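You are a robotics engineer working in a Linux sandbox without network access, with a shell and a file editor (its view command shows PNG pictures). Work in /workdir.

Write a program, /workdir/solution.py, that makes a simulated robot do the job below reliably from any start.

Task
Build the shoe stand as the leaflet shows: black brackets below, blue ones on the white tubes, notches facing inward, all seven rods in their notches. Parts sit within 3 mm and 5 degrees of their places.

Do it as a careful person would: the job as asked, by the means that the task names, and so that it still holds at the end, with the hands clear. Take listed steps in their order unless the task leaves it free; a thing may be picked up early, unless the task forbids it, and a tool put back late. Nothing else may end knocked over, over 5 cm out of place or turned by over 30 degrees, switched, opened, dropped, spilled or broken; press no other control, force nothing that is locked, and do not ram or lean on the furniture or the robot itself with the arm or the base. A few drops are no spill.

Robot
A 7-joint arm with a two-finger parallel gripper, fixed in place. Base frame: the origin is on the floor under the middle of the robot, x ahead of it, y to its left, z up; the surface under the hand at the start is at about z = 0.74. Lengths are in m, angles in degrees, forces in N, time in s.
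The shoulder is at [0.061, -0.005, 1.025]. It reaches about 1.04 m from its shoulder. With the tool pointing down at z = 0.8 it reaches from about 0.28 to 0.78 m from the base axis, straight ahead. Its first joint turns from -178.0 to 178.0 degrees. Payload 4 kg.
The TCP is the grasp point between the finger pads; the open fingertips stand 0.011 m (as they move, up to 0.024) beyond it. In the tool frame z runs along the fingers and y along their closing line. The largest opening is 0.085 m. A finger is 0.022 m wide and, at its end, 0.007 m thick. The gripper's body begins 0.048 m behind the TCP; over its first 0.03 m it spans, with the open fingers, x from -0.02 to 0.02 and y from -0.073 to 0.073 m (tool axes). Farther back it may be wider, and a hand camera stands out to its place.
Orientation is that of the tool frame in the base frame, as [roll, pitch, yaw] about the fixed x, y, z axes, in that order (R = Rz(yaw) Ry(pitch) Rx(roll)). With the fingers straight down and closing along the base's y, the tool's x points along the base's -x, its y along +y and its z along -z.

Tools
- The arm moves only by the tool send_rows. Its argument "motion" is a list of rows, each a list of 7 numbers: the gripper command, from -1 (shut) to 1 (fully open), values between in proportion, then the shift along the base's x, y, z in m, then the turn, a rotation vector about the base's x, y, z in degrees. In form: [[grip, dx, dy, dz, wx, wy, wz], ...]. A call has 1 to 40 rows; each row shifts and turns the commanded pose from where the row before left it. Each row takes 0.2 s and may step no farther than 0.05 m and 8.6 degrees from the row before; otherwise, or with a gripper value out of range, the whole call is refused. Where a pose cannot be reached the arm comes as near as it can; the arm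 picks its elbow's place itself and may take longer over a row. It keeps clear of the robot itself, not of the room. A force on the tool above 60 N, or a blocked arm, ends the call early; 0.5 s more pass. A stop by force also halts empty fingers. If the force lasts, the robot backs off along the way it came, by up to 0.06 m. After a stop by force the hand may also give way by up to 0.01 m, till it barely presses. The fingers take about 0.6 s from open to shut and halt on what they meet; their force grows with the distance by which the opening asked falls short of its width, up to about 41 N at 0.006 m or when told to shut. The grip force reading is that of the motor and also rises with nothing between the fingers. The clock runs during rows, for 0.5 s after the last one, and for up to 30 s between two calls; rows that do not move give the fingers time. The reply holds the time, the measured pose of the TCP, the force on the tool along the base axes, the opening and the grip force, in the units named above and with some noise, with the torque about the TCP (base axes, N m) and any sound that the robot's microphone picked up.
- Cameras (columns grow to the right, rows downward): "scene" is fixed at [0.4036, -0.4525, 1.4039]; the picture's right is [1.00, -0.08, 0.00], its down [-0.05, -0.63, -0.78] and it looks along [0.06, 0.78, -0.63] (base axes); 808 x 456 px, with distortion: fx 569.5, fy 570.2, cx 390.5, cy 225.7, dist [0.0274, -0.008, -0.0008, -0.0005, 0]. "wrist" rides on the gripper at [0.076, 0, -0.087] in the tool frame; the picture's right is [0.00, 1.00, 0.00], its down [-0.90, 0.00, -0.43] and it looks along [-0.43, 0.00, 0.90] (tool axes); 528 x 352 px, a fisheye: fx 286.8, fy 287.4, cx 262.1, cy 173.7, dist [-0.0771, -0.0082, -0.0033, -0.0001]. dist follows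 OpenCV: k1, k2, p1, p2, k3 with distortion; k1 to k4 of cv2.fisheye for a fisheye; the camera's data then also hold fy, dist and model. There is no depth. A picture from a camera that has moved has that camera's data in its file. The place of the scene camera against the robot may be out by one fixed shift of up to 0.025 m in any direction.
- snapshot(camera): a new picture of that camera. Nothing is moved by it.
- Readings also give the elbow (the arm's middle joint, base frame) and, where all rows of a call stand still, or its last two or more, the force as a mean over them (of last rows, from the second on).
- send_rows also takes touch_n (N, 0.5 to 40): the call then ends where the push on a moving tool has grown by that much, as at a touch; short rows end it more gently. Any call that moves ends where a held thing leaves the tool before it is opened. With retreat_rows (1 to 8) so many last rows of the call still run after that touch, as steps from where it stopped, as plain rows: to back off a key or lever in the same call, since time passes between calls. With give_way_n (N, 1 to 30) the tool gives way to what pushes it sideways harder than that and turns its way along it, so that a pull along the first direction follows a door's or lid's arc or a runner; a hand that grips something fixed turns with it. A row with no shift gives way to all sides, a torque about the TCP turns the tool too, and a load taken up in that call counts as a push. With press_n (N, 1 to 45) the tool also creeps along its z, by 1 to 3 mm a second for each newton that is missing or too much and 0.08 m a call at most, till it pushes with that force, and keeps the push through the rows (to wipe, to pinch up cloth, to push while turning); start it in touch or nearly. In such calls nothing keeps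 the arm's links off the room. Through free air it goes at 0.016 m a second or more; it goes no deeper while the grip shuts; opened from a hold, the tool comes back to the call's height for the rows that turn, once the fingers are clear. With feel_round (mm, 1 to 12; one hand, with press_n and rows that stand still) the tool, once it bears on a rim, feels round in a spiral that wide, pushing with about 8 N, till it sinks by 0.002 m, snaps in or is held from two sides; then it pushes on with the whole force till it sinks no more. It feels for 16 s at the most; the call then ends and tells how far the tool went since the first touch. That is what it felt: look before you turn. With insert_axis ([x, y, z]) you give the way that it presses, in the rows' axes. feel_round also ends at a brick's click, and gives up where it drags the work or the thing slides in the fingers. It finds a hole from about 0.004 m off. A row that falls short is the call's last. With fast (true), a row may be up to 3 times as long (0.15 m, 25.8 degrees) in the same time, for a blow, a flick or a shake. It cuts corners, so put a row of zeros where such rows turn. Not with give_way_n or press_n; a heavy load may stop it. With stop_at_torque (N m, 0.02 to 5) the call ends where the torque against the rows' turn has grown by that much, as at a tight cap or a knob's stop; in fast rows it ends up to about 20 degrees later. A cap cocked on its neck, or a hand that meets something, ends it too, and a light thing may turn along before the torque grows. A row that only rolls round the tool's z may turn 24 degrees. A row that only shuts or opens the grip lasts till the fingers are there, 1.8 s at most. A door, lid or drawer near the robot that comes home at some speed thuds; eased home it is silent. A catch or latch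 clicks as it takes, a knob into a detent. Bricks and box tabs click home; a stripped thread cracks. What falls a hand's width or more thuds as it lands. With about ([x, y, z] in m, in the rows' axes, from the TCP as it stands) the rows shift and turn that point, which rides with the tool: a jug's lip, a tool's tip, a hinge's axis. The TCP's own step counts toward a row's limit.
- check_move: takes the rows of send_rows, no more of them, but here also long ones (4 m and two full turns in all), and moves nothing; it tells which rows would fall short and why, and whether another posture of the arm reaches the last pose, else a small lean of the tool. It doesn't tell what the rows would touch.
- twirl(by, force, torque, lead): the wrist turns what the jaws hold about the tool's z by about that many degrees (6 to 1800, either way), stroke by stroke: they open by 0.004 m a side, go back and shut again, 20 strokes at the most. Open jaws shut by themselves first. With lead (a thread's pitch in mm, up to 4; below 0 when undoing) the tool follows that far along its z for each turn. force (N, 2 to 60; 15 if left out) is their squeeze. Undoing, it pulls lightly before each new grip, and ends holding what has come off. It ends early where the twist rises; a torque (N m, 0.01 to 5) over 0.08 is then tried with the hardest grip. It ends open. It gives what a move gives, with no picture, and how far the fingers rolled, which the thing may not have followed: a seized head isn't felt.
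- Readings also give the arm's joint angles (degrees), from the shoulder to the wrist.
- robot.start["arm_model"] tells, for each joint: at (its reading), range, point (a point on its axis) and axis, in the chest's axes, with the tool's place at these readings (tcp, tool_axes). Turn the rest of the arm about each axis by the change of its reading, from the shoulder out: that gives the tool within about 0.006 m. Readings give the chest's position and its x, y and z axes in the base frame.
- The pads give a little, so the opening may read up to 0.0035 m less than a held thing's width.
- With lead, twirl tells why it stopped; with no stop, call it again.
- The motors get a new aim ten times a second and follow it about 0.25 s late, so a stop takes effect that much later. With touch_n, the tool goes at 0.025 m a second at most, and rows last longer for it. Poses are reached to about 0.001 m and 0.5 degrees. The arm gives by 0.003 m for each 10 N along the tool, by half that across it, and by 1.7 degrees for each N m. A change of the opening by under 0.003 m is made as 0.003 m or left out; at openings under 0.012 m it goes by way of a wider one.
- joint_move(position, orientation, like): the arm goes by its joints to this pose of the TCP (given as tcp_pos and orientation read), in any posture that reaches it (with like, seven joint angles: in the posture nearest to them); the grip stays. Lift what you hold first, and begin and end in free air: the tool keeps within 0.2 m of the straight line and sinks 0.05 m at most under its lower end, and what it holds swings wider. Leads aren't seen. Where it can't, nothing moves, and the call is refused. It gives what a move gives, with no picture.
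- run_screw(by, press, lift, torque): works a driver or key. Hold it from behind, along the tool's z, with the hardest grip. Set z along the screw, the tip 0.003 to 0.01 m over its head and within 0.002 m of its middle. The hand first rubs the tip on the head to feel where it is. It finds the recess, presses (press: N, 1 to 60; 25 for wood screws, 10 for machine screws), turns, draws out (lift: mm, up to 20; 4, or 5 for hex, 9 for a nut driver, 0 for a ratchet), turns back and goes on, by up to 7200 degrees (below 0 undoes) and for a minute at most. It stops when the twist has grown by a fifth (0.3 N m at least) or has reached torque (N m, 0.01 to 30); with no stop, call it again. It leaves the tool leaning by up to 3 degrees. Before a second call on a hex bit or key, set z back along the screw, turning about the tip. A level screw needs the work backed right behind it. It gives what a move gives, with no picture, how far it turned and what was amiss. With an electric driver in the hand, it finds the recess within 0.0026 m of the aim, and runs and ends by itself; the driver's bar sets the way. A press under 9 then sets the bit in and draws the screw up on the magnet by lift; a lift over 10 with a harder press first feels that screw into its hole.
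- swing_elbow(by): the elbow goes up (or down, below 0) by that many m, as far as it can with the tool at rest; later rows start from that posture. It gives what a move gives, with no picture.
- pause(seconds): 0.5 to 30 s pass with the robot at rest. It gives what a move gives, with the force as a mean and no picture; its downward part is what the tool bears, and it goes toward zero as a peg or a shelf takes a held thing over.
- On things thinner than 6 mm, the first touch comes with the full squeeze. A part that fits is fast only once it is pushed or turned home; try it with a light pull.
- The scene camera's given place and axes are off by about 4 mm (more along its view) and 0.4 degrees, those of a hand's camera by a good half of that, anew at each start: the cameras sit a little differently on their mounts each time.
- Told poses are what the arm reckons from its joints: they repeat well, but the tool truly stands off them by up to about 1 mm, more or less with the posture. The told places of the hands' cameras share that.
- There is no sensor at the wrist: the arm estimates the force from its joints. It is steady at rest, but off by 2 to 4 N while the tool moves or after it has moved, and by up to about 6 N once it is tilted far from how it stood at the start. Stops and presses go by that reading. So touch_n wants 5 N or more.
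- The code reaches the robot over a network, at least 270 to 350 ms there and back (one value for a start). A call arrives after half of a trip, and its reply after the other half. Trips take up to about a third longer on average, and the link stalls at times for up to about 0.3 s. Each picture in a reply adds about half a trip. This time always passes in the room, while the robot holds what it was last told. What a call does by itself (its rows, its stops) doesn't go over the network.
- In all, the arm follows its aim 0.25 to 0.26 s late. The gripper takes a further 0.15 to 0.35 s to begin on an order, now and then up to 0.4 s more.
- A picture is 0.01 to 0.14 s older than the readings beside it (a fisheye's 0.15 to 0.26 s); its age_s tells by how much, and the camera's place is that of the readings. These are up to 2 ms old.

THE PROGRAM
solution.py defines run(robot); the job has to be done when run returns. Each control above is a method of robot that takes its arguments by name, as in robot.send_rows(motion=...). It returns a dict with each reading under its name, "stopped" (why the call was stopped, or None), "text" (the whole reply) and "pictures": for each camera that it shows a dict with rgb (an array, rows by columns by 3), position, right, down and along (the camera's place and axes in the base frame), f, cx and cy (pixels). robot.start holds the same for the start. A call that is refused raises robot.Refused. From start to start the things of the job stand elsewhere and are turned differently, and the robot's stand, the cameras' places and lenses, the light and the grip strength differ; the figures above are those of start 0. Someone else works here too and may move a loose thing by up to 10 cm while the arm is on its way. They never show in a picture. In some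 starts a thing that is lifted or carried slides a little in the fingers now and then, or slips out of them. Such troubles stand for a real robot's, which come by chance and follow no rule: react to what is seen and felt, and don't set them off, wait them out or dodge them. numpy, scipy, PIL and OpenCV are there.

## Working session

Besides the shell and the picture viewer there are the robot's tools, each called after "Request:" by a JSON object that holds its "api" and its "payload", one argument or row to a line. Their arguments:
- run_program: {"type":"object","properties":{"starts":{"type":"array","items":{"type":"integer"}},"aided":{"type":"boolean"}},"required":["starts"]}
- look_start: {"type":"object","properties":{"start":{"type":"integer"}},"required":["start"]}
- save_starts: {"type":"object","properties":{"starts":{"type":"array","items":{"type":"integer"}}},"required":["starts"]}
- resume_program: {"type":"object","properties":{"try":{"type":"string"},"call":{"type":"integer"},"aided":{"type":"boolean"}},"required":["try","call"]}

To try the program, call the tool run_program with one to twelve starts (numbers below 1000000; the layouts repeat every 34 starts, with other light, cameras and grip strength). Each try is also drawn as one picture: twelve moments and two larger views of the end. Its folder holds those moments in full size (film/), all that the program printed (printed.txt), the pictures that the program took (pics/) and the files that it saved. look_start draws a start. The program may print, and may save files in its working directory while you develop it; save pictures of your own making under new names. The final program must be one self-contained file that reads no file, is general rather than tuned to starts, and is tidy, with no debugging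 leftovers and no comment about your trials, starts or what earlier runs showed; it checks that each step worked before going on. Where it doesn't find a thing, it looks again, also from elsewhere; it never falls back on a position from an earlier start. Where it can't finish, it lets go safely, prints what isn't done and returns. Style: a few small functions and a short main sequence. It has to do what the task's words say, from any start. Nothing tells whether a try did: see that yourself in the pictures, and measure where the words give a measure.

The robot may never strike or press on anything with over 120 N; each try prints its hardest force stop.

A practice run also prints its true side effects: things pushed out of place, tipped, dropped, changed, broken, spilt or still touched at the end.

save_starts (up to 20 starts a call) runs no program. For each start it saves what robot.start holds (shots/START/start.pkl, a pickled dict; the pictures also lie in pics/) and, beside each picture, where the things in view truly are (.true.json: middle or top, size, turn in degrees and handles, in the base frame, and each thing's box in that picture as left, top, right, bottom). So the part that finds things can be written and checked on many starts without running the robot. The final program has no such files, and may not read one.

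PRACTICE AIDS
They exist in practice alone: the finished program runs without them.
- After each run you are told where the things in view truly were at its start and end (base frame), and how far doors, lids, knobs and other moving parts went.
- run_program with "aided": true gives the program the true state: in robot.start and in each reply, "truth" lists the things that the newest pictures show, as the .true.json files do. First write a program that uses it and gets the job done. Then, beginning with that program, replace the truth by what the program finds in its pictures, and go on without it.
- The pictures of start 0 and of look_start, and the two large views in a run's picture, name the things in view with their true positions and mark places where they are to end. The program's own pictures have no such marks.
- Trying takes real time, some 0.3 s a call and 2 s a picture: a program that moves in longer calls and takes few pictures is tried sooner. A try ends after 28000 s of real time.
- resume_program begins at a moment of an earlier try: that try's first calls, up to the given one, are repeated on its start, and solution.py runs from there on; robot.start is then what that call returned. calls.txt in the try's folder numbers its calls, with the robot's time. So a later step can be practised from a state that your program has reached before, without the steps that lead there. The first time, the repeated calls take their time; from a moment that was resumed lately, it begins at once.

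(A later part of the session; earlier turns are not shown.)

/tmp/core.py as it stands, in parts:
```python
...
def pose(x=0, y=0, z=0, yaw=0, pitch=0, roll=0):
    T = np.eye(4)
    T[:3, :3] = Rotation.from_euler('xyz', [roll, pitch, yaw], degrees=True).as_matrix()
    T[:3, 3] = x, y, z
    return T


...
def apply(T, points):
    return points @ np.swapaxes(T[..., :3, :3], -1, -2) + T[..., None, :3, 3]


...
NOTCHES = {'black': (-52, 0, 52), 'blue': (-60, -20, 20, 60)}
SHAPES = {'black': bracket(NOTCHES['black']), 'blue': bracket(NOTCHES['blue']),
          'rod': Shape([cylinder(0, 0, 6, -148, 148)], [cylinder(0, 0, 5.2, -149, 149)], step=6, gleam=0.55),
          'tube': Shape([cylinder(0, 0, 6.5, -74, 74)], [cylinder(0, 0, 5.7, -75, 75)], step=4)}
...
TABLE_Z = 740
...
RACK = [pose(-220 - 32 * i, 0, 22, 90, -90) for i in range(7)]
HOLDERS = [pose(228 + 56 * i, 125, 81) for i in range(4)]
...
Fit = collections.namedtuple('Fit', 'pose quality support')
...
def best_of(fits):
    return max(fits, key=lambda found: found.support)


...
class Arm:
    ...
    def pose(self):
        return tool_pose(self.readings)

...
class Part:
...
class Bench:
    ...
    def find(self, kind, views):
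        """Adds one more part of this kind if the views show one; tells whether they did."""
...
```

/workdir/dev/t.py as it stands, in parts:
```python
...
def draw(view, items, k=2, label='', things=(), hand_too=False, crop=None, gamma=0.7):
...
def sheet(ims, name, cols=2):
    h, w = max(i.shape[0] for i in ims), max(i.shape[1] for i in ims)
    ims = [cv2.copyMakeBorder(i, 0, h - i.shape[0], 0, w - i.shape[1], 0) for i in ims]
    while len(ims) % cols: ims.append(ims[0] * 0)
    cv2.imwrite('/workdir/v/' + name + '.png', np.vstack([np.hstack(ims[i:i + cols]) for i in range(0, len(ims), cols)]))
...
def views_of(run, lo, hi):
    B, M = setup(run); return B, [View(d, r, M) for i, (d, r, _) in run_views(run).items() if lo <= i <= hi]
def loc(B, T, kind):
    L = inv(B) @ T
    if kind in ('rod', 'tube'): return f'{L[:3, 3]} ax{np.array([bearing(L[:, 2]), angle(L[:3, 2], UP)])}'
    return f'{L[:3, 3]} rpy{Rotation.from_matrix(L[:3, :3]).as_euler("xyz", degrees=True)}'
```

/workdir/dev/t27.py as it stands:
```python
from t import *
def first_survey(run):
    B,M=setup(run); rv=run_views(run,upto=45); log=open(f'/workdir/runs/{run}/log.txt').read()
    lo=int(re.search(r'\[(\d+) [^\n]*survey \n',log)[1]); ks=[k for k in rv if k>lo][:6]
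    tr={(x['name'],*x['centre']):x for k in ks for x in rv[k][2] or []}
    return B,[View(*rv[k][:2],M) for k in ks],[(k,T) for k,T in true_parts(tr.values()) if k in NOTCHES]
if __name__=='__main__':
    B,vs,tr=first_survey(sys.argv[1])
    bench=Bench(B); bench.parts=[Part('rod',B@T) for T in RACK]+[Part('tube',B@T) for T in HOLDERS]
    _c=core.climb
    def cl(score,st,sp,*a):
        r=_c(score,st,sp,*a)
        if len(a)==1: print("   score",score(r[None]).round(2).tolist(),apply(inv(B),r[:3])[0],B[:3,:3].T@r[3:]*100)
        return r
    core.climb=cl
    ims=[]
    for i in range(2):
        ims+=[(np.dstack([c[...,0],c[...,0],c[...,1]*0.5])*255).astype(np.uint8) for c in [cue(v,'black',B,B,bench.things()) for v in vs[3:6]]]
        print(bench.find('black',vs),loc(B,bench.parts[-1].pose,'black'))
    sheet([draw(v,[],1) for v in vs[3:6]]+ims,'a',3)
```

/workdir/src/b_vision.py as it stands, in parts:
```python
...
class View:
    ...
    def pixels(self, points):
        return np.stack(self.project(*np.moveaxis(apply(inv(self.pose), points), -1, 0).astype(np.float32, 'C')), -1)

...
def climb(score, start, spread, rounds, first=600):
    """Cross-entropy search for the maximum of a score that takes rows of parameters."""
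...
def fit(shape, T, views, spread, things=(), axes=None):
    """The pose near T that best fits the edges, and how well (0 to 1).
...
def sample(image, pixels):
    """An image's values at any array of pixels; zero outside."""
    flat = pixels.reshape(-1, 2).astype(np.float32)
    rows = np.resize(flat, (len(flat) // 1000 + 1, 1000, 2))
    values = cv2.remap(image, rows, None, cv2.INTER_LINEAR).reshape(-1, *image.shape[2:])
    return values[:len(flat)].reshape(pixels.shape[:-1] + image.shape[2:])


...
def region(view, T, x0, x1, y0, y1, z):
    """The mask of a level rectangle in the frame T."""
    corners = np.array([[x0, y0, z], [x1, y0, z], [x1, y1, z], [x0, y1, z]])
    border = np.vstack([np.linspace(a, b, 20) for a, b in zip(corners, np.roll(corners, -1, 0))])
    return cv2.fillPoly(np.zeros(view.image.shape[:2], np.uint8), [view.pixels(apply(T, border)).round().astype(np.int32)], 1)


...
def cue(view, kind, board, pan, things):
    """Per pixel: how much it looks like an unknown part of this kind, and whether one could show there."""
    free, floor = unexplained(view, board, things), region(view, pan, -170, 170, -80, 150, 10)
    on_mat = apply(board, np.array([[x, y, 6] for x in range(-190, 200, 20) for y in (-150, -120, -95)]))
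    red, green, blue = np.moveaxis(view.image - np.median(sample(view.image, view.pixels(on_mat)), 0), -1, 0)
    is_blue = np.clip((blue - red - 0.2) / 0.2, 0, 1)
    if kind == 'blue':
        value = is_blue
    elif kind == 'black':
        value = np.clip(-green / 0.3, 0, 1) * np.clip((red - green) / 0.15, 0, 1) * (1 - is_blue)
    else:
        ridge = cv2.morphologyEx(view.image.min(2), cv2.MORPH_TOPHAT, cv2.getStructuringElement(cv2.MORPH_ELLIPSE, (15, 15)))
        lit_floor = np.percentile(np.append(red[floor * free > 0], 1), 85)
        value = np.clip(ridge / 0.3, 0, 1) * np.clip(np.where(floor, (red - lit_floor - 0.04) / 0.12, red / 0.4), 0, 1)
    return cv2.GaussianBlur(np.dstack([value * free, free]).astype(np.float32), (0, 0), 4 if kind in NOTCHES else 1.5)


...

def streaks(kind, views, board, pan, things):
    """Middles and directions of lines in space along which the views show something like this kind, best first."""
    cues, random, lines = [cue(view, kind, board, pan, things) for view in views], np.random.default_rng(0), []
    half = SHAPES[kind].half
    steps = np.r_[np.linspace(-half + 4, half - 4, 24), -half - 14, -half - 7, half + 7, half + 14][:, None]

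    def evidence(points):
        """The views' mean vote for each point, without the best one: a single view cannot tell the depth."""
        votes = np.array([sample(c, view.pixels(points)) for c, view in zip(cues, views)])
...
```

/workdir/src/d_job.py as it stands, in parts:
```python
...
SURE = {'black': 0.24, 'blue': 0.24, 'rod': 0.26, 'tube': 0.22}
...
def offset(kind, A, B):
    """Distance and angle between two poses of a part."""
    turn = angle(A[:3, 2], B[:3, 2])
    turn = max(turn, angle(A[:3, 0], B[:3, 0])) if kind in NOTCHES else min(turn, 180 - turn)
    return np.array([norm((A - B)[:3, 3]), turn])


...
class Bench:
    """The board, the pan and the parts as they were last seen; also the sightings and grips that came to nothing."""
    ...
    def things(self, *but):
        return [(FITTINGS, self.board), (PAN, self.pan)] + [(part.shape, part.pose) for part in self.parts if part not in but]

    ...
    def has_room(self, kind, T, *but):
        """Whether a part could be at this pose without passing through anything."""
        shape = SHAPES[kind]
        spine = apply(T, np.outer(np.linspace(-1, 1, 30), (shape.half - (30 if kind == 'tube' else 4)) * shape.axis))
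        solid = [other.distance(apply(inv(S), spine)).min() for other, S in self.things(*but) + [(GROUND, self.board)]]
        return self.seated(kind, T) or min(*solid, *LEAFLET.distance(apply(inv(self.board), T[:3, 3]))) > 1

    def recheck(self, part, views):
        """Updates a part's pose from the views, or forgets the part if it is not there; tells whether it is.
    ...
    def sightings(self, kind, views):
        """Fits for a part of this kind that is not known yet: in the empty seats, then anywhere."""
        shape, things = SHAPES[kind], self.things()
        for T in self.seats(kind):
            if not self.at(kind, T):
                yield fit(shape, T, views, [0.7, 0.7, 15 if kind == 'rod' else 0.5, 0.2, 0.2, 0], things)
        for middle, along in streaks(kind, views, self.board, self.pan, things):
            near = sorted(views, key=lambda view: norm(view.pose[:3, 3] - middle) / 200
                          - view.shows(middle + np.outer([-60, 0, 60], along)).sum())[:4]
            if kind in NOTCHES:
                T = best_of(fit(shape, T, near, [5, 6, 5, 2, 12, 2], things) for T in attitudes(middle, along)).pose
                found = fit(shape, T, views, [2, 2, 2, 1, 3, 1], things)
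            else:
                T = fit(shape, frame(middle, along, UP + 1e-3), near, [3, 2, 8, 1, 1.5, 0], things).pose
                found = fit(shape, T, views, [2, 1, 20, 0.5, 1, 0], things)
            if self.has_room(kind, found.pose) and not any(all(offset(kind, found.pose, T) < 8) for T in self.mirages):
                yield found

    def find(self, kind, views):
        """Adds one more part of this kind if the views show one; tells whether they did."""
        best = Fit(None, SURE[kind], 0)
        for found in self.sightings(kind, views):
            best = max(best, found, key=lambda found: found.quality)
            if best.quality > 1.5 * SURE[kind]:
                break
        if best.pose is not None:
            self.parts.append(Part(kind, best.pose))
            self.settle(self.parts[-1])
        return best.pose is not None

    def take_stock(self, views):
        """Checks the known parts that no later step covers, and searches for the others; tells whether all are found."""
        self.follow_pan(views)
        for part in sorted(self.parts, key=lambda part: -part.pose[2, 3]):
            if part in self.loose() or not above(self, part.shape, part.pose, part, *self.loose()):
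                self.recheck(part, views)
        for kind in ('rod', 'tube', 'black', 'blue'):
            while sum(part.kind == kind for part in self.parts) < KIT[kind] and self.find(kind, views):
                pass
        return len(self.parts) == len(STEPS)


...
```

View /workdir/v/a.png

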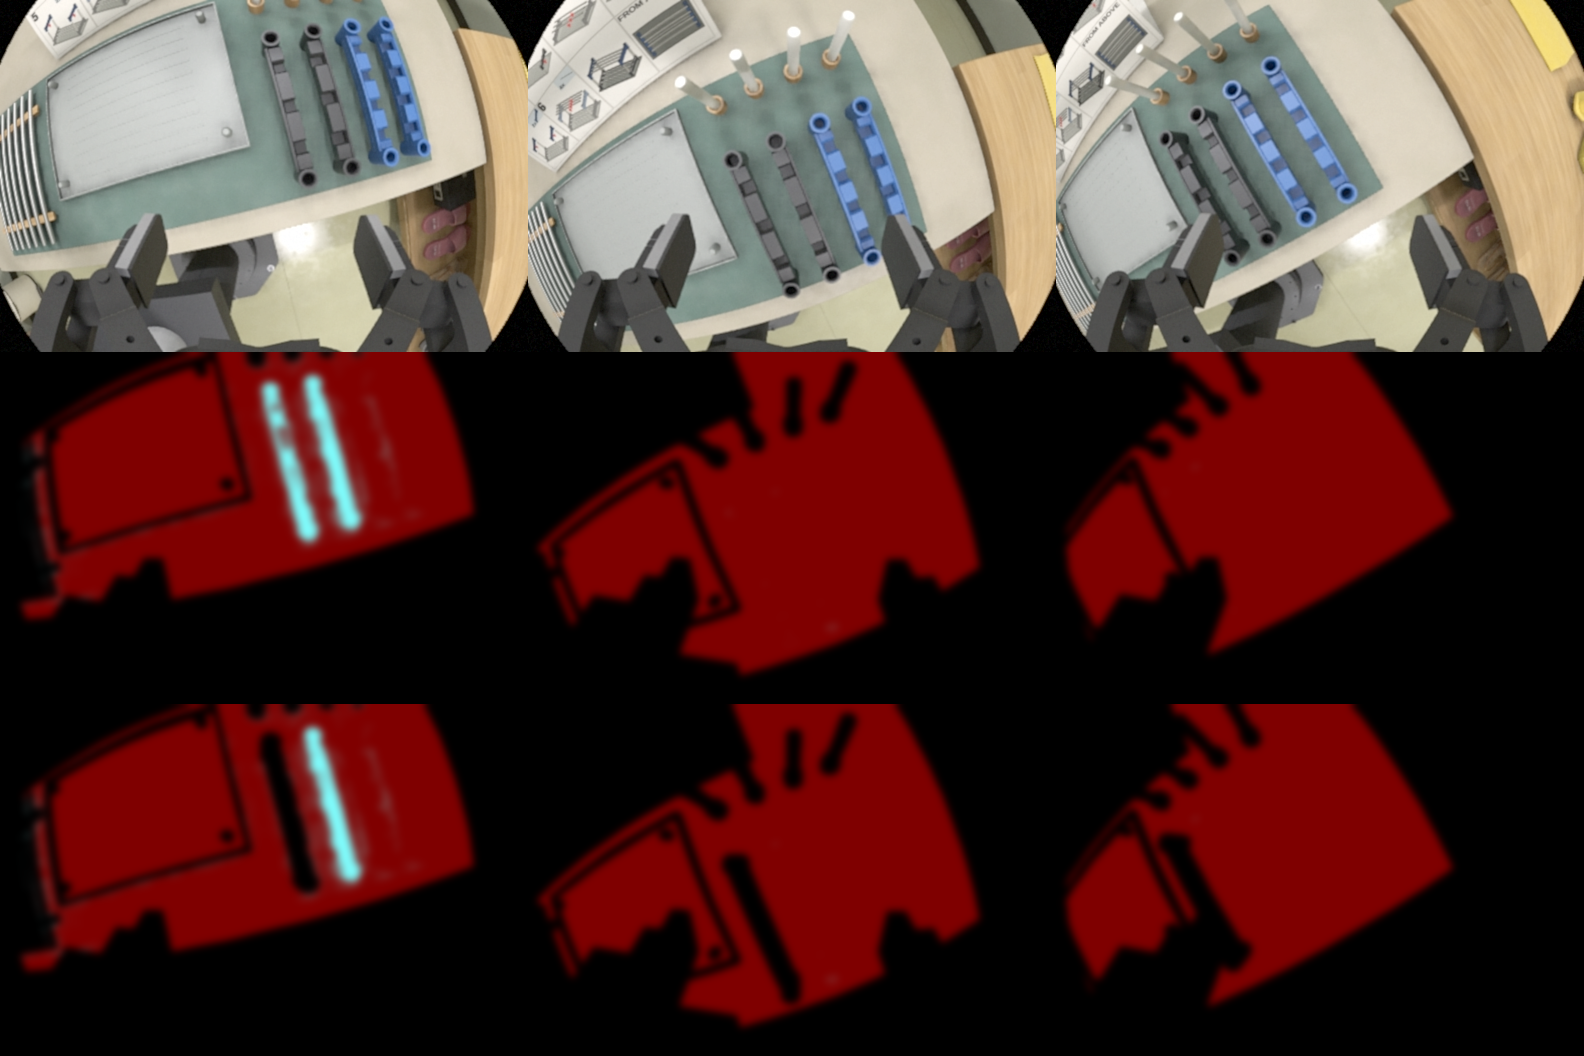

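```bash
cd /workdir && python - <<'E'
p='src/b_vision.py'; s=open(p).read()
s=s.replace('''    on_mat = apply(board, np.array([[x, y, 6] for x in range(-190, 200, 20) for y in (-150, -120, -95)]))
    red, green, blue = np.moveaxis(view.image - np.median(sample(view.image, view.pixels(on_mat)), 0), -1, 0)
''','''    mat = view.image[region(view, board, -440, 440, -160, 160, 6) * free > floor]
    if len(mat) < 500:
        return np.zeros(free.shape + (2,), np.float32)
    greenness = mat[:, 1] - mat[:, ::2].max(1)
    red, green, blue = np.moveaxis(view.image - np.median(mat[greenness >= np.median(greenness)], 0), -1, 0)
''')
old=s[s.index('def streaks('):]
new='''class Search:
    """Where in space the views show something that looks like an unknown part of one kind."""

    def __init__(self, kind, views, board, pan, things):
        self.cues = [(view, cue(view, kind, board, pan, things)) for view in views]
        self.shape, self.board, self.girth = SHAPES[kind], board, 20 if kind in NOTCHES else 9

    def evidence(self, points, tried=()):
        """The views' mean vote for each point off the tried lines, without the best: one view cannot tell the depth."""
        votes = np.array([sample(image, view.pixels(points)) for view, image in self.cues])
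        value, weight = np.moveaxis(votes.sum(0) - 0.9 * votes.max(0), -1, 0)
        new = [norm(np.cross(points - middle, along), axis=-1) > self.girth for middle, along in tried]
        return (value + 0.05) / (weight + 0.7) * np.all([points[..., 2] > TABLE_Z, *new], 0)

    def score(self, rows, tried=()):
        """For rows of middle and direction: the evidence along the part's length, less that beyond its ends."""
        half, along = self.shape.half, (rows[:, 3:] / norm(rows[:, 3:], axis=1, keepdims=True))[:, None]
        steps = np.r_[np.linspace(-half + 4, half - 4, 24), -half - 14, -half - 7, half + 7, half + 14][:, None]
        share = self.evidence(rows[:, None, :3] + steps * along, tried)
        return (share[:, :24].mean(1) - 0.15 * share[:, 24:].mean(1)) * (1 - 0.4 * along[:, 0, 2] ** 2)

    def backs(self, middle, along):
        return self.score(np.r_[middle, along][None])[0] > 0.13

    def lines(self):
        """Middles and directions of likely parts, best first."""
        random, half, tried = np.random.default_rng(0), self.shape.half, []
        cloud = apply(self.board, np.mgrid[-510:560:6, -195:300:6, 6:240:6].reshape(3, -1).T + random.uniform(-3, 3, 3))
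        cloud = cloud[np.argsort(-np.concatenate([self.evidence(chunk) for chunk in np.array_split(cloud, 20)]))[:4000]]
        for _ in range(6):
            cloud = cloud[np.argsort(-self.evidence(cloud, tried))]
            a, b = cloud[random.integers(len(cloud) ** random.uniform(0.6, 1, (2, 60000)))]
            length = norm(a - b, axis=1, keepdims=True)
            slack = (2 * half - length) * random.uniform(-0.5, 0.5, length.shape)
            along = (b - a) / (length + 1e-9)
            rows = np.c_[(a + b) / 2 + slack * along, along][abs(length[:, 0] - 1.15 * half) < 0.85 * half][:4000]
            if not len(rows):
                return
            best = climb(lambda rows: self.score(rows, tried), rows[self.score(rows, tried).argmax()], [6] * 3 + [0.04] * 3, 15)
            tried.append((best[:3], best[3:] / norm(best[3:])))
            if not self.backs(*tried[-1]):
                return
            yield tried[-1]
'''
s=s.replace(old,new); open(p,'w').write(s)
p='src/d_job.py'; s=open(p).read()
s=s.replace('''        for middle, along in streaks(kind, views, self.board, self.pan, things):
''','''        search = Search(kind, views, self.board, self.pan, things)
        for middle, along in search.lines():
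''')
s=s.replace('''            if self.has_room(kind, found.pose) and not any(all(offset(kind, found.pose, T) < 8) for T in self.mirages):
''','''            if (search.backs(found.pose[:3, 3], found.pose[:3, :3] @ shape.axis) and self.has_room(kind, found.pose)
                    and not any(all(offset(kind, found.pose, T) < 8) for T in self.mirages)):
''')
s=s.replace("for kind in ('rod', 'tube', 'black', 'blue'):","for kind in ('rod', 'tube', 'blue', 'black'):")
open(p,'w').write(s)
E
cd dev && cat > t28.py <<'E'
from t27 import *
# first surveys of many runs: all four brackets found, with the right colour and facing?
for run in sys.argv[1:]:
    B,vs,tr=first_survey(run); t=time.time()
    bench=Bench(B); ok=bench.take_stock(vs); out=[]
    for p in bench.parts:
        if p.kind in NOTCHES:
            k,T=min(tr,key=lambda x:norm((x[1]-p.pose)[:3,3])); q=fit(p.shape,p.pose,vs,[.1]*6,bench.things(p)).quality
            S=Search(p.kind,vs,B,B,bench.things(p)); other=Search('blue' if p.kind=='black' else 'black',vs,B,B,bench.things(p)); r=np.r_[p.pose[:3,3],p.pose[:3,1]][None]
            out.append(f"{p.kind}{'' if k==p.kind else '!!'} {offset(k,T,p.pose)} q{q:.2f} e{S.score(r)[0]:.2f}/{other.score(r)[0]:.2f}")
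    print(run,ok,f'{time.time()-t:.0f}s',' | '.join(out))
E
(python t28.py 015_start15 015_start17 015_start18 015_start20 015_start24 015_start30 > /tmp/o1 2>&1 &  python t28.py 013_start8 013_start9 013_start11 013_start12 013_start13 013_start16 > /tmp/o2 2>&1; wait); cat /tmp/o1 /tmp/o2
```

```text
015_start15 True 60s blue [0.6 0.6] q0.38 e0.78/0.01 | blue [0.3 0.4] q0.37 e0.69/0.01 | black [0.9 0.4] q0.36 e0.60/0.01 | black [1.5 0.1] q0.33 e0.58/0.01
015_start17 True 40s blue [2.1 1.2] q0.39 e0.79/0.01 | blue [1.7 0.3] q0.38 e0.76/0.01 | black [1.9 0.5] q0.37 e0.62/0.01 | black [1.3 0.3] q0.33 e0.59/0.01
015_start18 True 39s blue [1.4 1.3] q0.37 e0.77/0.01 | blue [2.1 1. ] q0.38 e0.79/0.01 | black [2.1 0.5] q0.37 e0.59/0.01 | black [1.5 0.2] q0.32 e0.59/0.01
015_start20 True 63s blue [0.1 1.4] q0.39 e0.78/0.01 | blue [0.4 2.4] q0.39 e0.75/0.01 | black [0.9 0.2] q0.35 e0.59/0.01 | black [0.8 1. ] q0.29 e0.58/0.01
015_start24 True 110s blue [0.5 1.2] q0.37 e0.78/0.01 | blue [0.5 0.6] q0.33 e0.77/0.01 | black [0.9 0.2] q0.36 e0.60/0.01 | black [0.7 0. ] q0.33 e0.61/0.01
015_start30 True 84s blue [1.2 1.6] q0.41 e0.72/0.02 | blue [  8.4 179.1] q0.38 e0.77/0.01 | black [1.2 0.3] q0.34 e0.60/0.01 | black [1.6 0.2] q0.30 e0.62/0.01
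013_start8 True 59s blue [1.8 1. ] q0.38 e0.78/0.01 | blue [1.4 1.4] q0.41 e0.74/0.02 | black [2.1 0.4] q0.35 e0.59/0.01 | black [2.  0.1] q0.31 e0.61/0.01
013_start9 True 44s blue [1.2 0.9] q0.38 e0.76/0.01 | blue [0.9 2.6] q0.39 e0.72/0.02 | black [0.8 0.5] q0.37 e0.61/0.01 | black [1.  0.2] q0.32 e0.63/0.01
013_start11 True 72s blue [1.8 1.5] q0.39 e0.78/0.01 | blue [2.6 2.6] q0.42 e0.72/0.01 | black [2.1 0.9] q0.35 e0.60/0.01 | black [2.  0.4] q0.31 e0.66/0.01
013_start12 True 67s blue [0.5 1.8] q0.38 e0.78/0.01 | blue [ 1.  91.9] q0.48 e0.67/0.03 | black [1.4 0.5] q0.35 e0.63/0.01 | black [0.6 0.3] q0.32 e0.62/0.01
013_start13 True 83s blue [1.2 0.8] q0.39 e0.78/0.01 | blue [1.  0.3] q0.34 e0.77/0.01 | black [1.7 0.5] q0.35 e0.64/0.01 | black [0.8 0.4] q0.34 e0.57/0.01
013_start16 True 82s blue [0.5 1.8] q0.37 e0.79/0.01 | blue [1.3 0.4] q0.32 e0.77/0.01 | black [1.  0.5] q0.33 e0.58/0.01 | black [1.  0.1] q0.32 e0.58/0.01
```

```bash
cd /workdir/dev && cat > t29.py <<'E'
from t27 import *
B,vs,tr=first_survey(sys.argv[1])
bench=Bench(B); bench.parts=[Part('rod',B@T) for T in RACK]+[Part('tube',B@T) for T in HOLDERS]
print([loc(B,T,k) for k,T in tr if k=='blue'])
_f=core.fit
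def f(shape,T,views,*a):
    t=time.time(); r=_f(shape,T,views,*a)
    if r.quality>0.27: print('  ',len(views),loc(B,r.pose,'blue'),f'q{r.quality:.2f} s{r.support:.0f} {time.time()-t:.2f}s')
    return r
core.fit=f
for i in range(2): print(bench.find('blue',vs),loc(B,bench.parts[-1].pose,'blue'))
E
python t29.py 015_start30 | head -40
```

```text
['[340.  -44.1  33.5] rpy[0. 0. 0.]', '[438.3 -33.5  33.5] rpy[0. 0. 3.]']
   4 [340.5 -44.5  33.9] rpy[ -0.5   3.2 180. ] q0.29 s274 0.09s
   4 [339.2 -44.5  41.5] rpy[ 179.6    1.2 -179.9] q0.32 s246 0.08s
   4 [340.5 -44.5  33.9] rpy[  -0.5    3.2 -180. ] q0.29 s277 0.09s
   4 [339.1 -44.5  41.7] rpy[ 179.6    1.  -179.8] q0.33 s245 0.08s
   4 [340.6 -44.5  34. ] rpy[ -0.6   3.7 180. ] q0.29 s272 0.10s
   4 [335.9 -42.7  38.9] rpy[-174.9   83.3 -175. ] q0.28 s171 0.09s
   4 [339.1 -44.7  41.4] rpy[-179.7   -0.6    0.1] q0.39 s299 0.09s
   4 [339.4 -44.8  33.3] rpy[ 0.1 -0.9  0. ] q0.38 s397 0.09s
   4 [339.4 -44.4  41.3] rpy[-179.6   -2.1    0. ] q0.39 s301 0.08s
   4 [339.3 -44.8  33.4] rpy[ 0.1 -0.9 -0. ] q0.38 s398 0.09s
   4 [339.4 -44.8  33.4] rpy[ 0.1 -1.1 -0. ] q0.38 s397 0.09s
   6 [339.4 -44.7  33.5] rpy[ 0.1 -1.1 -0. ] q0.36 s448 0.11s
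   4 [437.2 -33.6  41.1] rpy[-179.7    1.3 -176.7] q0.29 s214 0.09s
   4 [437.8 -33.5  34. ] rpy[  -0.1    2.  -176.6] q0.30 s302 0.10s
   4 [437.2 -33.6  41.1] rpy[-179.7    1.5 -176.7] q0.29 s214 0.08s
   4 [437.3 -33.6  40.5] rpy[179.6  -1.    3.3] q0.38 s309 0.09s
   4 [437.7 -33.6  32.5] rpy[ 0.1 -1.5  3.4] q0.41 s448 0.09s
   4 [437.3 -33.8  40.5] rpy[179.7  -1.    3.4] q0.39 s306 0.09s
   4 [437.7 -33.5  32.5] rpy[ 0.1 -1.5  3.4] q0.41 s447 0.09s
   4 [437.7 -33.5  32.5] rpy[ 0.1 -1.6  3.4] q0.41 s448 0.09s
   6 [437.7 -33.5  32.5] rpy[ 0.  -1.6  3.4] q0.41 s452 0.10s
True [437.7 -33.5  32.5] rpy[ 0.  -1.6  3.4]
   4 [340.5 -44.5  33.9] rpy[ -0.5   3.2 180. ] q0.29 s275 0.10s
   4 [339.6 -44.3  41.6] rpy[ 179.5    3.1 -179.9] q0.33 s250 0.09s
   4 [340.5 -44.5  33.9] rpy[  -0.5    3.2 -180. ] q0.29 s275 0.10s
   4 [339.1 -44.5  41.7] rpy[ 179.6    1.  -179.8] q0.33 s245 0.09s
   4 [340.6 -44.5  34. ] rpy[ -0.6   3.6 180. ] q0.29 s272 0.10s
   4 [335.9 -42.7  38.9] rpy[-174.9   83.3 -175. ] q0.28 s170 0.09s
   4 [339.1 -44.7  41.4] rpy[-179.7   -0.6    0.1] q0.39 s299 0.09s
   4 [339.4 -44.8  33.4] rpy[ 0.1 -0.9  0. ] q0.38 s396 0.09s
   4 [339.5 -44.4  41.2] rpy[-179.5   -2.4    0. ] q0.40 s303 0.09s
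   4 [339.4 -44.8  33.3] rpy[ 0.1 -0.9  0. ] q0.38 s398 0.09s
   4 [339.4 -44.7  33.3] rpy[ 0.2 -1.1  0. ] q0.38 s397 0.10s
   6 [339.4 -44.7  33.6] rpy[ 0.1 -1.1  0. ] q0.36 s448 0.12s
   4 [340.5 -44.5  33.6] rpy[  -0.3    3.1 -180. ] q0.29 s274 0.10s
   4 [339.5 -44.4  41.5] rpy[ 179.5    2.5 -179.9] q0.33 s245 0.09s
   4 [340.3 -44.6  33.6] rpy[  -0.1    2.5 -180. ] q0.29 s268 0.10s
   4 [339.2 -44.5  41.6] rpy[ 179.6    1.1 -179.9] q0.33 s246 0.08s
   4 [336.1 -42.8  38.7] rpy[-173.2   83.9 -173.3] q0.28 s172 0.08s
```

```bash
cd /workdir && python - <<'E'
p='src/d_job.py'; s=open(p).read()
old=s[s.index("        best = Fit(None, SURE[kind], 0)"):s.index("    def take_stock(")]
new='''        fits = []
        for found in self.sightings(kind, views):
            if found.quality > SURE[kind]:
                fits.append(found)
            if found.quality > 1.25 * SURE[kind]:
                break
        if fits:
            self.parts.append(Part(kind, best_of(fits).pose))
        return bool(fits) and self.recheck(self.parts[-1], views)

'''
s=s.replace(old,new); open(p,'w').write(s)
E
cd dev; (python t28.py 015_start15 015_start17 015_start18 015_start20 015_start24 015_start30 > /tmp/o1 2>&1 &  python t28.py 013_start8 013_start9 013_start11 013_start12 013_start13 013_start16 > /tmp/o2 2>&1; wait); cat /tmp/o1 /tmp/o2 | sed -E 's/ e[0-9.]+\/[0-9.]+//g'; cd ..; for s in 15 18 24; do echo == $s;  grep -E "MISHAP in (pick|place|approach|release|tidy) [^s]|MISHAP in .* stopped|DROP|^     (OFF|stray|MISSED) (rod|tube)|tidy \[" runs/015_start$s/log.txt | grep -v "MISHAP in tidy the held\|(dev)" | sed -E 's/ +/ /g; s/ rpy\[[^]]*\]//; s/ t[0-9]+ c[0-9]+//' | cut -c1-110 | head -24; done
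```

```text
015_start15 True 35s blue [0.7 0.6] q0.38 | blue [0.3 0.4] q0.37 | black [1.  0.4] q0.36 | black [1.5 0.2] q0.33
015_start17 True 41s blue [2.1 1.1] q0.39 | blue [1.7 0.4] q0.38 | black [1.9 0.5] q0.37 | black [1.3 0.3] q0.33
015_start18 True 33s blue [1.4 1.3] q0.37 | blue [2.1 1. ] q0.38 | black [2.1 0.5] q0.37 | black [1.6 0.1] q0.32
015_start20 True 56s blue [0.1 1.4] q0.39 | blue [0.4 2.5] q0.39 | black [1.  0.3] q0.35 | black [0.8 1. ] q0.29
015_start24 True 35s blue [0.4 1.2] q0.37 | blue [0.5 0.7] q0.33 | black [0.9 0.2] q0.36 | black [0.7 0.1] q0.33
015_start30 True 33s blue [0.8 1.1] q0.37 | blue [1.1 1.6] q0.41 | black [1.2 0.2] q0.34 | black [1.6 0.1] q0.31
013_start8 True 40s blue [1.8 1. ] q0.38 | blue [1.4 1.4] q0.41 | black [1.8 0.3] q0.31 | black [2.1 0.5] q0.35
013_start9 True 32s blue [1.2 0.9] q0.38 | blue [0.9 2.5] q0.39 | black [1.1 0.2] q0.32 | black [0.8 0.5] q0.37
013_start11 True 42s blue [1.7 1.4] q0.39 | blue [2.7 2.5] q0.42 | black [2.2 0.8] q0.35 | black [2.  0.5] q0.31
013_start12 True 44s blue [0.6 1.8] q0.38 | blue [ 1.  91.9] q0.48 | black [0.6 0.4] q0.32 | black [1.4 0.5] q0.35
013_start13 True 34s blue [0.8 0.4] q0.34 | blue [1.2 0.9] q0.39 | black [1.7 0.6] q0.35 | black [0.8 0.4] q0.34
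013_start16 True 36s blue [0.5 1.8] q0.37 | blue [1.2 0.5] q0.32 | black [1.1 0.6] q0.33 | black [1.  0.1] q0.32
== 15
[39] tidy ['black']
[105] tidy ['rod']
[134] MISHAP in place stopped in row 1: the held thing left the tool; the commanded pose is now the measured o
[179] tidy ['rod']
[217] tidy ['rod']
[227] MISHAP in pick stopped in row 4: the held thing left the tool; the commanded pose is now the measured on
[227] MISHAP in tidy stopped in row 4: the held thing left the tool; the commanded pose is now the measured on
 stray rod [ 1. 91.8 46.8] ax[ 1.5 89.7] true [ 1.1 92. 45.9] yaw -178 tilt 4
[253] tidy ['rod']
[282] DROP at [-45.4 69.6 138.2]
 stray rod [-64.5 53. 43.9] ax[154.8 79.4] true [-65.4 53.8 42.9] yaw 155 tilt 20
[309] tidy ['rod']
[318] DROP at [-116.6 37. 111.8]
 stray rod [-86.1 43.5 46.1] ax[138.7 78.8] true [-86.6 43.9 44.9] yaw 139 tilt 56
[345] tidy ['rod']
[374] DROP at [-104.5 47.5 138.7]
 stray rod [-122.9 21.1 55.2] ax[-51.4 102.8] true [-123.3 21.2 53.9] yaw 129 tilt 35
[401] tidy ['rod']
[457] tidy ['rod']
[467] DROP at [-221.4 2.1 124.9]
 stray rod [-0.9 91.1 46.9] ax[ 1.7 89.9] true [-1. 91.3 45.9] yaw -178 tilt 45
[494] tidy ['rod']
[522] DROP at [-155.3 24. 139.2]
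 stray rod [-184.3 26.9 29.1] ax[104.8 88.7] true [-184.8 27.6 26.9] yaw 105 tilt 112
== 18
[37] tidy ['black']
[99] DROP at [-45.9 69.9 138.6]
 stray rod [-68.9 49.8 44.6] ax[-29. 100.7] true [-71.5 50.3 43.8] yaw 151 tilt 67
[126] tidy ['rod']
[163] tidy ['rod']
[173] DROP at [-162.5 25.7 121.5]
 stray rod [-125.2 22.7 56.7] ax[126.8 76.6] true [-126.6 23.4 55.8] yaw 127 tilt 56
[200] tidy ['rod']
[207] MISHAP in pick the fingers met something beside the rod
[207] MISHAP in tidy the fingers met something beside the rod
 stray rod [-125.1 22.6 56.2] ax[-53.2 103.3] true [-126.6 23.4 55.8] yaw 127 tilt 56
[232] tidy ['rod']
[239] MISHAP in pick the fingers met something beside the rod
[239] MISHAP in tidy the fingers met something beside the rod
 stray rod [-124.8 22.2 55.7] ax[126.8 76.8] true [-125.9 22.7 55.8] yaw 127 tilt 56
[264] tidy ['rod']
[320] tidy ['rod']
[330] DROP at [-120.8 18.1 122.2]
 OFF rod [ 6.7 87.6 53.4] ax[ 0.2 87.9] true [-1.6 87.9 54.8] yaw -180 tilt 88
 stray rod [-58.8 22.2 43. ] ax[-39.9 99.6] true [-60.2 22.1 41.8] yaw 140 tilt 75
[357] tidy ['rod', 'rod']
[376] tidy ['rod']
[414] tidy ['rod']
[424] DROP at [-107. 49.1 123.8]
== 24
[38] tidy ['black']
[94] DROP at [-175.7 19.4 139.5]
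 MISSED rod true [-202.8 7. 18.5] yaw 81 tilt 5
[140] tidy ['rod']
[167] MISHAP in pick the fingers met something beside the rod
 OFF rod [-220. 0.2 22. ] ax[-90. 90.] true [-220.8 -0. 27.5] yaw 90 tilt 4
[202] DROP at [-74.2 59.1 117.8]
 stray rod [-55.7 30.3 41.6] ax[-150.5 80.1] true [-54.8 30. 40.5] yaw 29 tilt 58
 MISSED rod true [-202.8 7. 17.5] yaw 81 tilt 2
[229] tidy ['rod']
[258] MISHAP in pick the fingers met something beside the rod
 OFF rod [-220. -10.6 22. ] ax[-90. 90.] true [-222.8 5. 27.5] yaw 89 tilt 63
[303] tidy ['rod']
[314] DROP at [-251.6 2. 89.1]
 OFF rod [-252. -10.5 22. ] ax[-90. 90.] true [-251.8 1.9 21.5] yaw 90 tilt 67
 MISSED rod true [-202.8 7. 17.5] yaw 81 tilt 2
[366] tidy ['rod']
[404] tidy ['rod']
[443] tidy ['rod']
[481] tidy ['rod']
[519] tidy ['rod']
[557] tidy ['rod']
[595] tidy ['rod']
[633] tidy ['rod']
```

```bash
cd /workdir; awk -F'[][ ]' '$2>=95 && $2<=122' runs/015_start24/log.txt | grep -E "fit rod|survey" | tail -12 | sed -E 's/ +/ /g; s/moved \[[^]]*\]//' | cut -c1-130; echo; awk -F'[][ ]' '$2>=201 && $2<=272' runs/015_start18/log.txt | grep -E "pick|rows" | sed -E 's/ +/ /g' | cut -c1-210
cd dev; cat > t30.py <<'E'
from t import *
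B,vs=views_of('015_start24',97,110); B2,v2=views_of('015_start18',201,207)
sheet([draw(v,[],1.2) for v in vs[:2]]+[draw(v,[],1.2) for v in v2[:2]],'a',2)
E
python t30.py
```

```text
[121 t262 c93] fit rod 11 v [-202.6 7.1 20.3] ax[81. 92.4]  q 0.48 s 549 
[121 t262 c93] fit rod 4 v [-26.9 169.9 6. ] ax[-179.8 89.3]  q 0.21 s 89 
[121 t262 c93] fit rod 11 v [-19.2 169.2 7.5] ax[-180. 89.7]  q 0.24 s 285 
[121 t262 c94] fit rod 4 v [-29.6 169.3 7.9] ax[ 0. 90.2]  q 0.21 s 89 
[121 t262 c94] fit rod 11 v [-19.3 169.1 7.7] ax[-0. 90.3]  q 0.24 s 285 
[121 t262 c94] fit rod 4 v [-28.4 168.2 10.9] ax[179.9 90.1]  q 0.21 s 86 
[121 t262 c94] fit rod 11 v [-16.7 168.5 9.1] ax[180. 89.8]  q 0.24 s 284 
[121 t262 c94] fit rod 4 v [-11.4 167.1 13.4] ax[-0. 90.]  q 0.21 s 82 
[121 t262 c95] fit rod 11 v [ -5.1 168.7 8.6] ax[ 0.2 90.6]  q 0.24 s 286 
[121 t262 c95] fit rod 4 v [-202.5 7.5 22.9] ax[-99. 88.1]  q 0.46 s 304 
[121 t262 c95] fit rod 11 v [-202.6 7.1 20.4] ax[-99. 87.6]  q 0.48 s 551 
[121 t262 c96] survey -> 13 parts, undone 13 pan [-0. 0. 0.] rpy[0. 0. 0.]

[205 t417 c89] pick rod [-124.7 22.6 55.9] ax[-53.1 103.2] cost 0.0 tool [-121. 24.7 67.6] rpy[-157. -31.9 119. ]
[207 t422 c89] rows 12 ['touch_n'] [-120.6 26.7 74.5] F [-2.1, -0.6, 1.9] w 0.0245 stopped in row 12: touch; the commanded pose now lies on the row's line, as far along as the tool got
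[207 t422 c89] MISHAP in pick the fingers met something beside the rod
[237 t484 c110] pick rod [-124.9 22.4 55.4] ax[-53. 103.] cost 1.3 tool [-123.9 21.2 71.8] rpy[180. -33. 127.]
[239 t489 c110] rows 12 ['touch_n'] [-124.5 21.5 80.9] F [-0.8, 2.3, 1.2] w 0.0245 stopped in row 12: touch; the commanded pose now lies on the row's line, as far along as the tool got
[239 t489 c110] MISHAP in pick the fingers met something beside the rod
[269 t556 c132] pick rod [-124.2 21.9 55. ] ax[-53.1 103. ] cost 1.3 tool [-115.4 27.6 67.7] rpy[-134.9 -27.8 112.6]
[271 t560 c132] rows 12 ['touch_n'] [-115.4 26.9 67.1] F [-3.4, 1.1, 0.7] w 0.0236 
```

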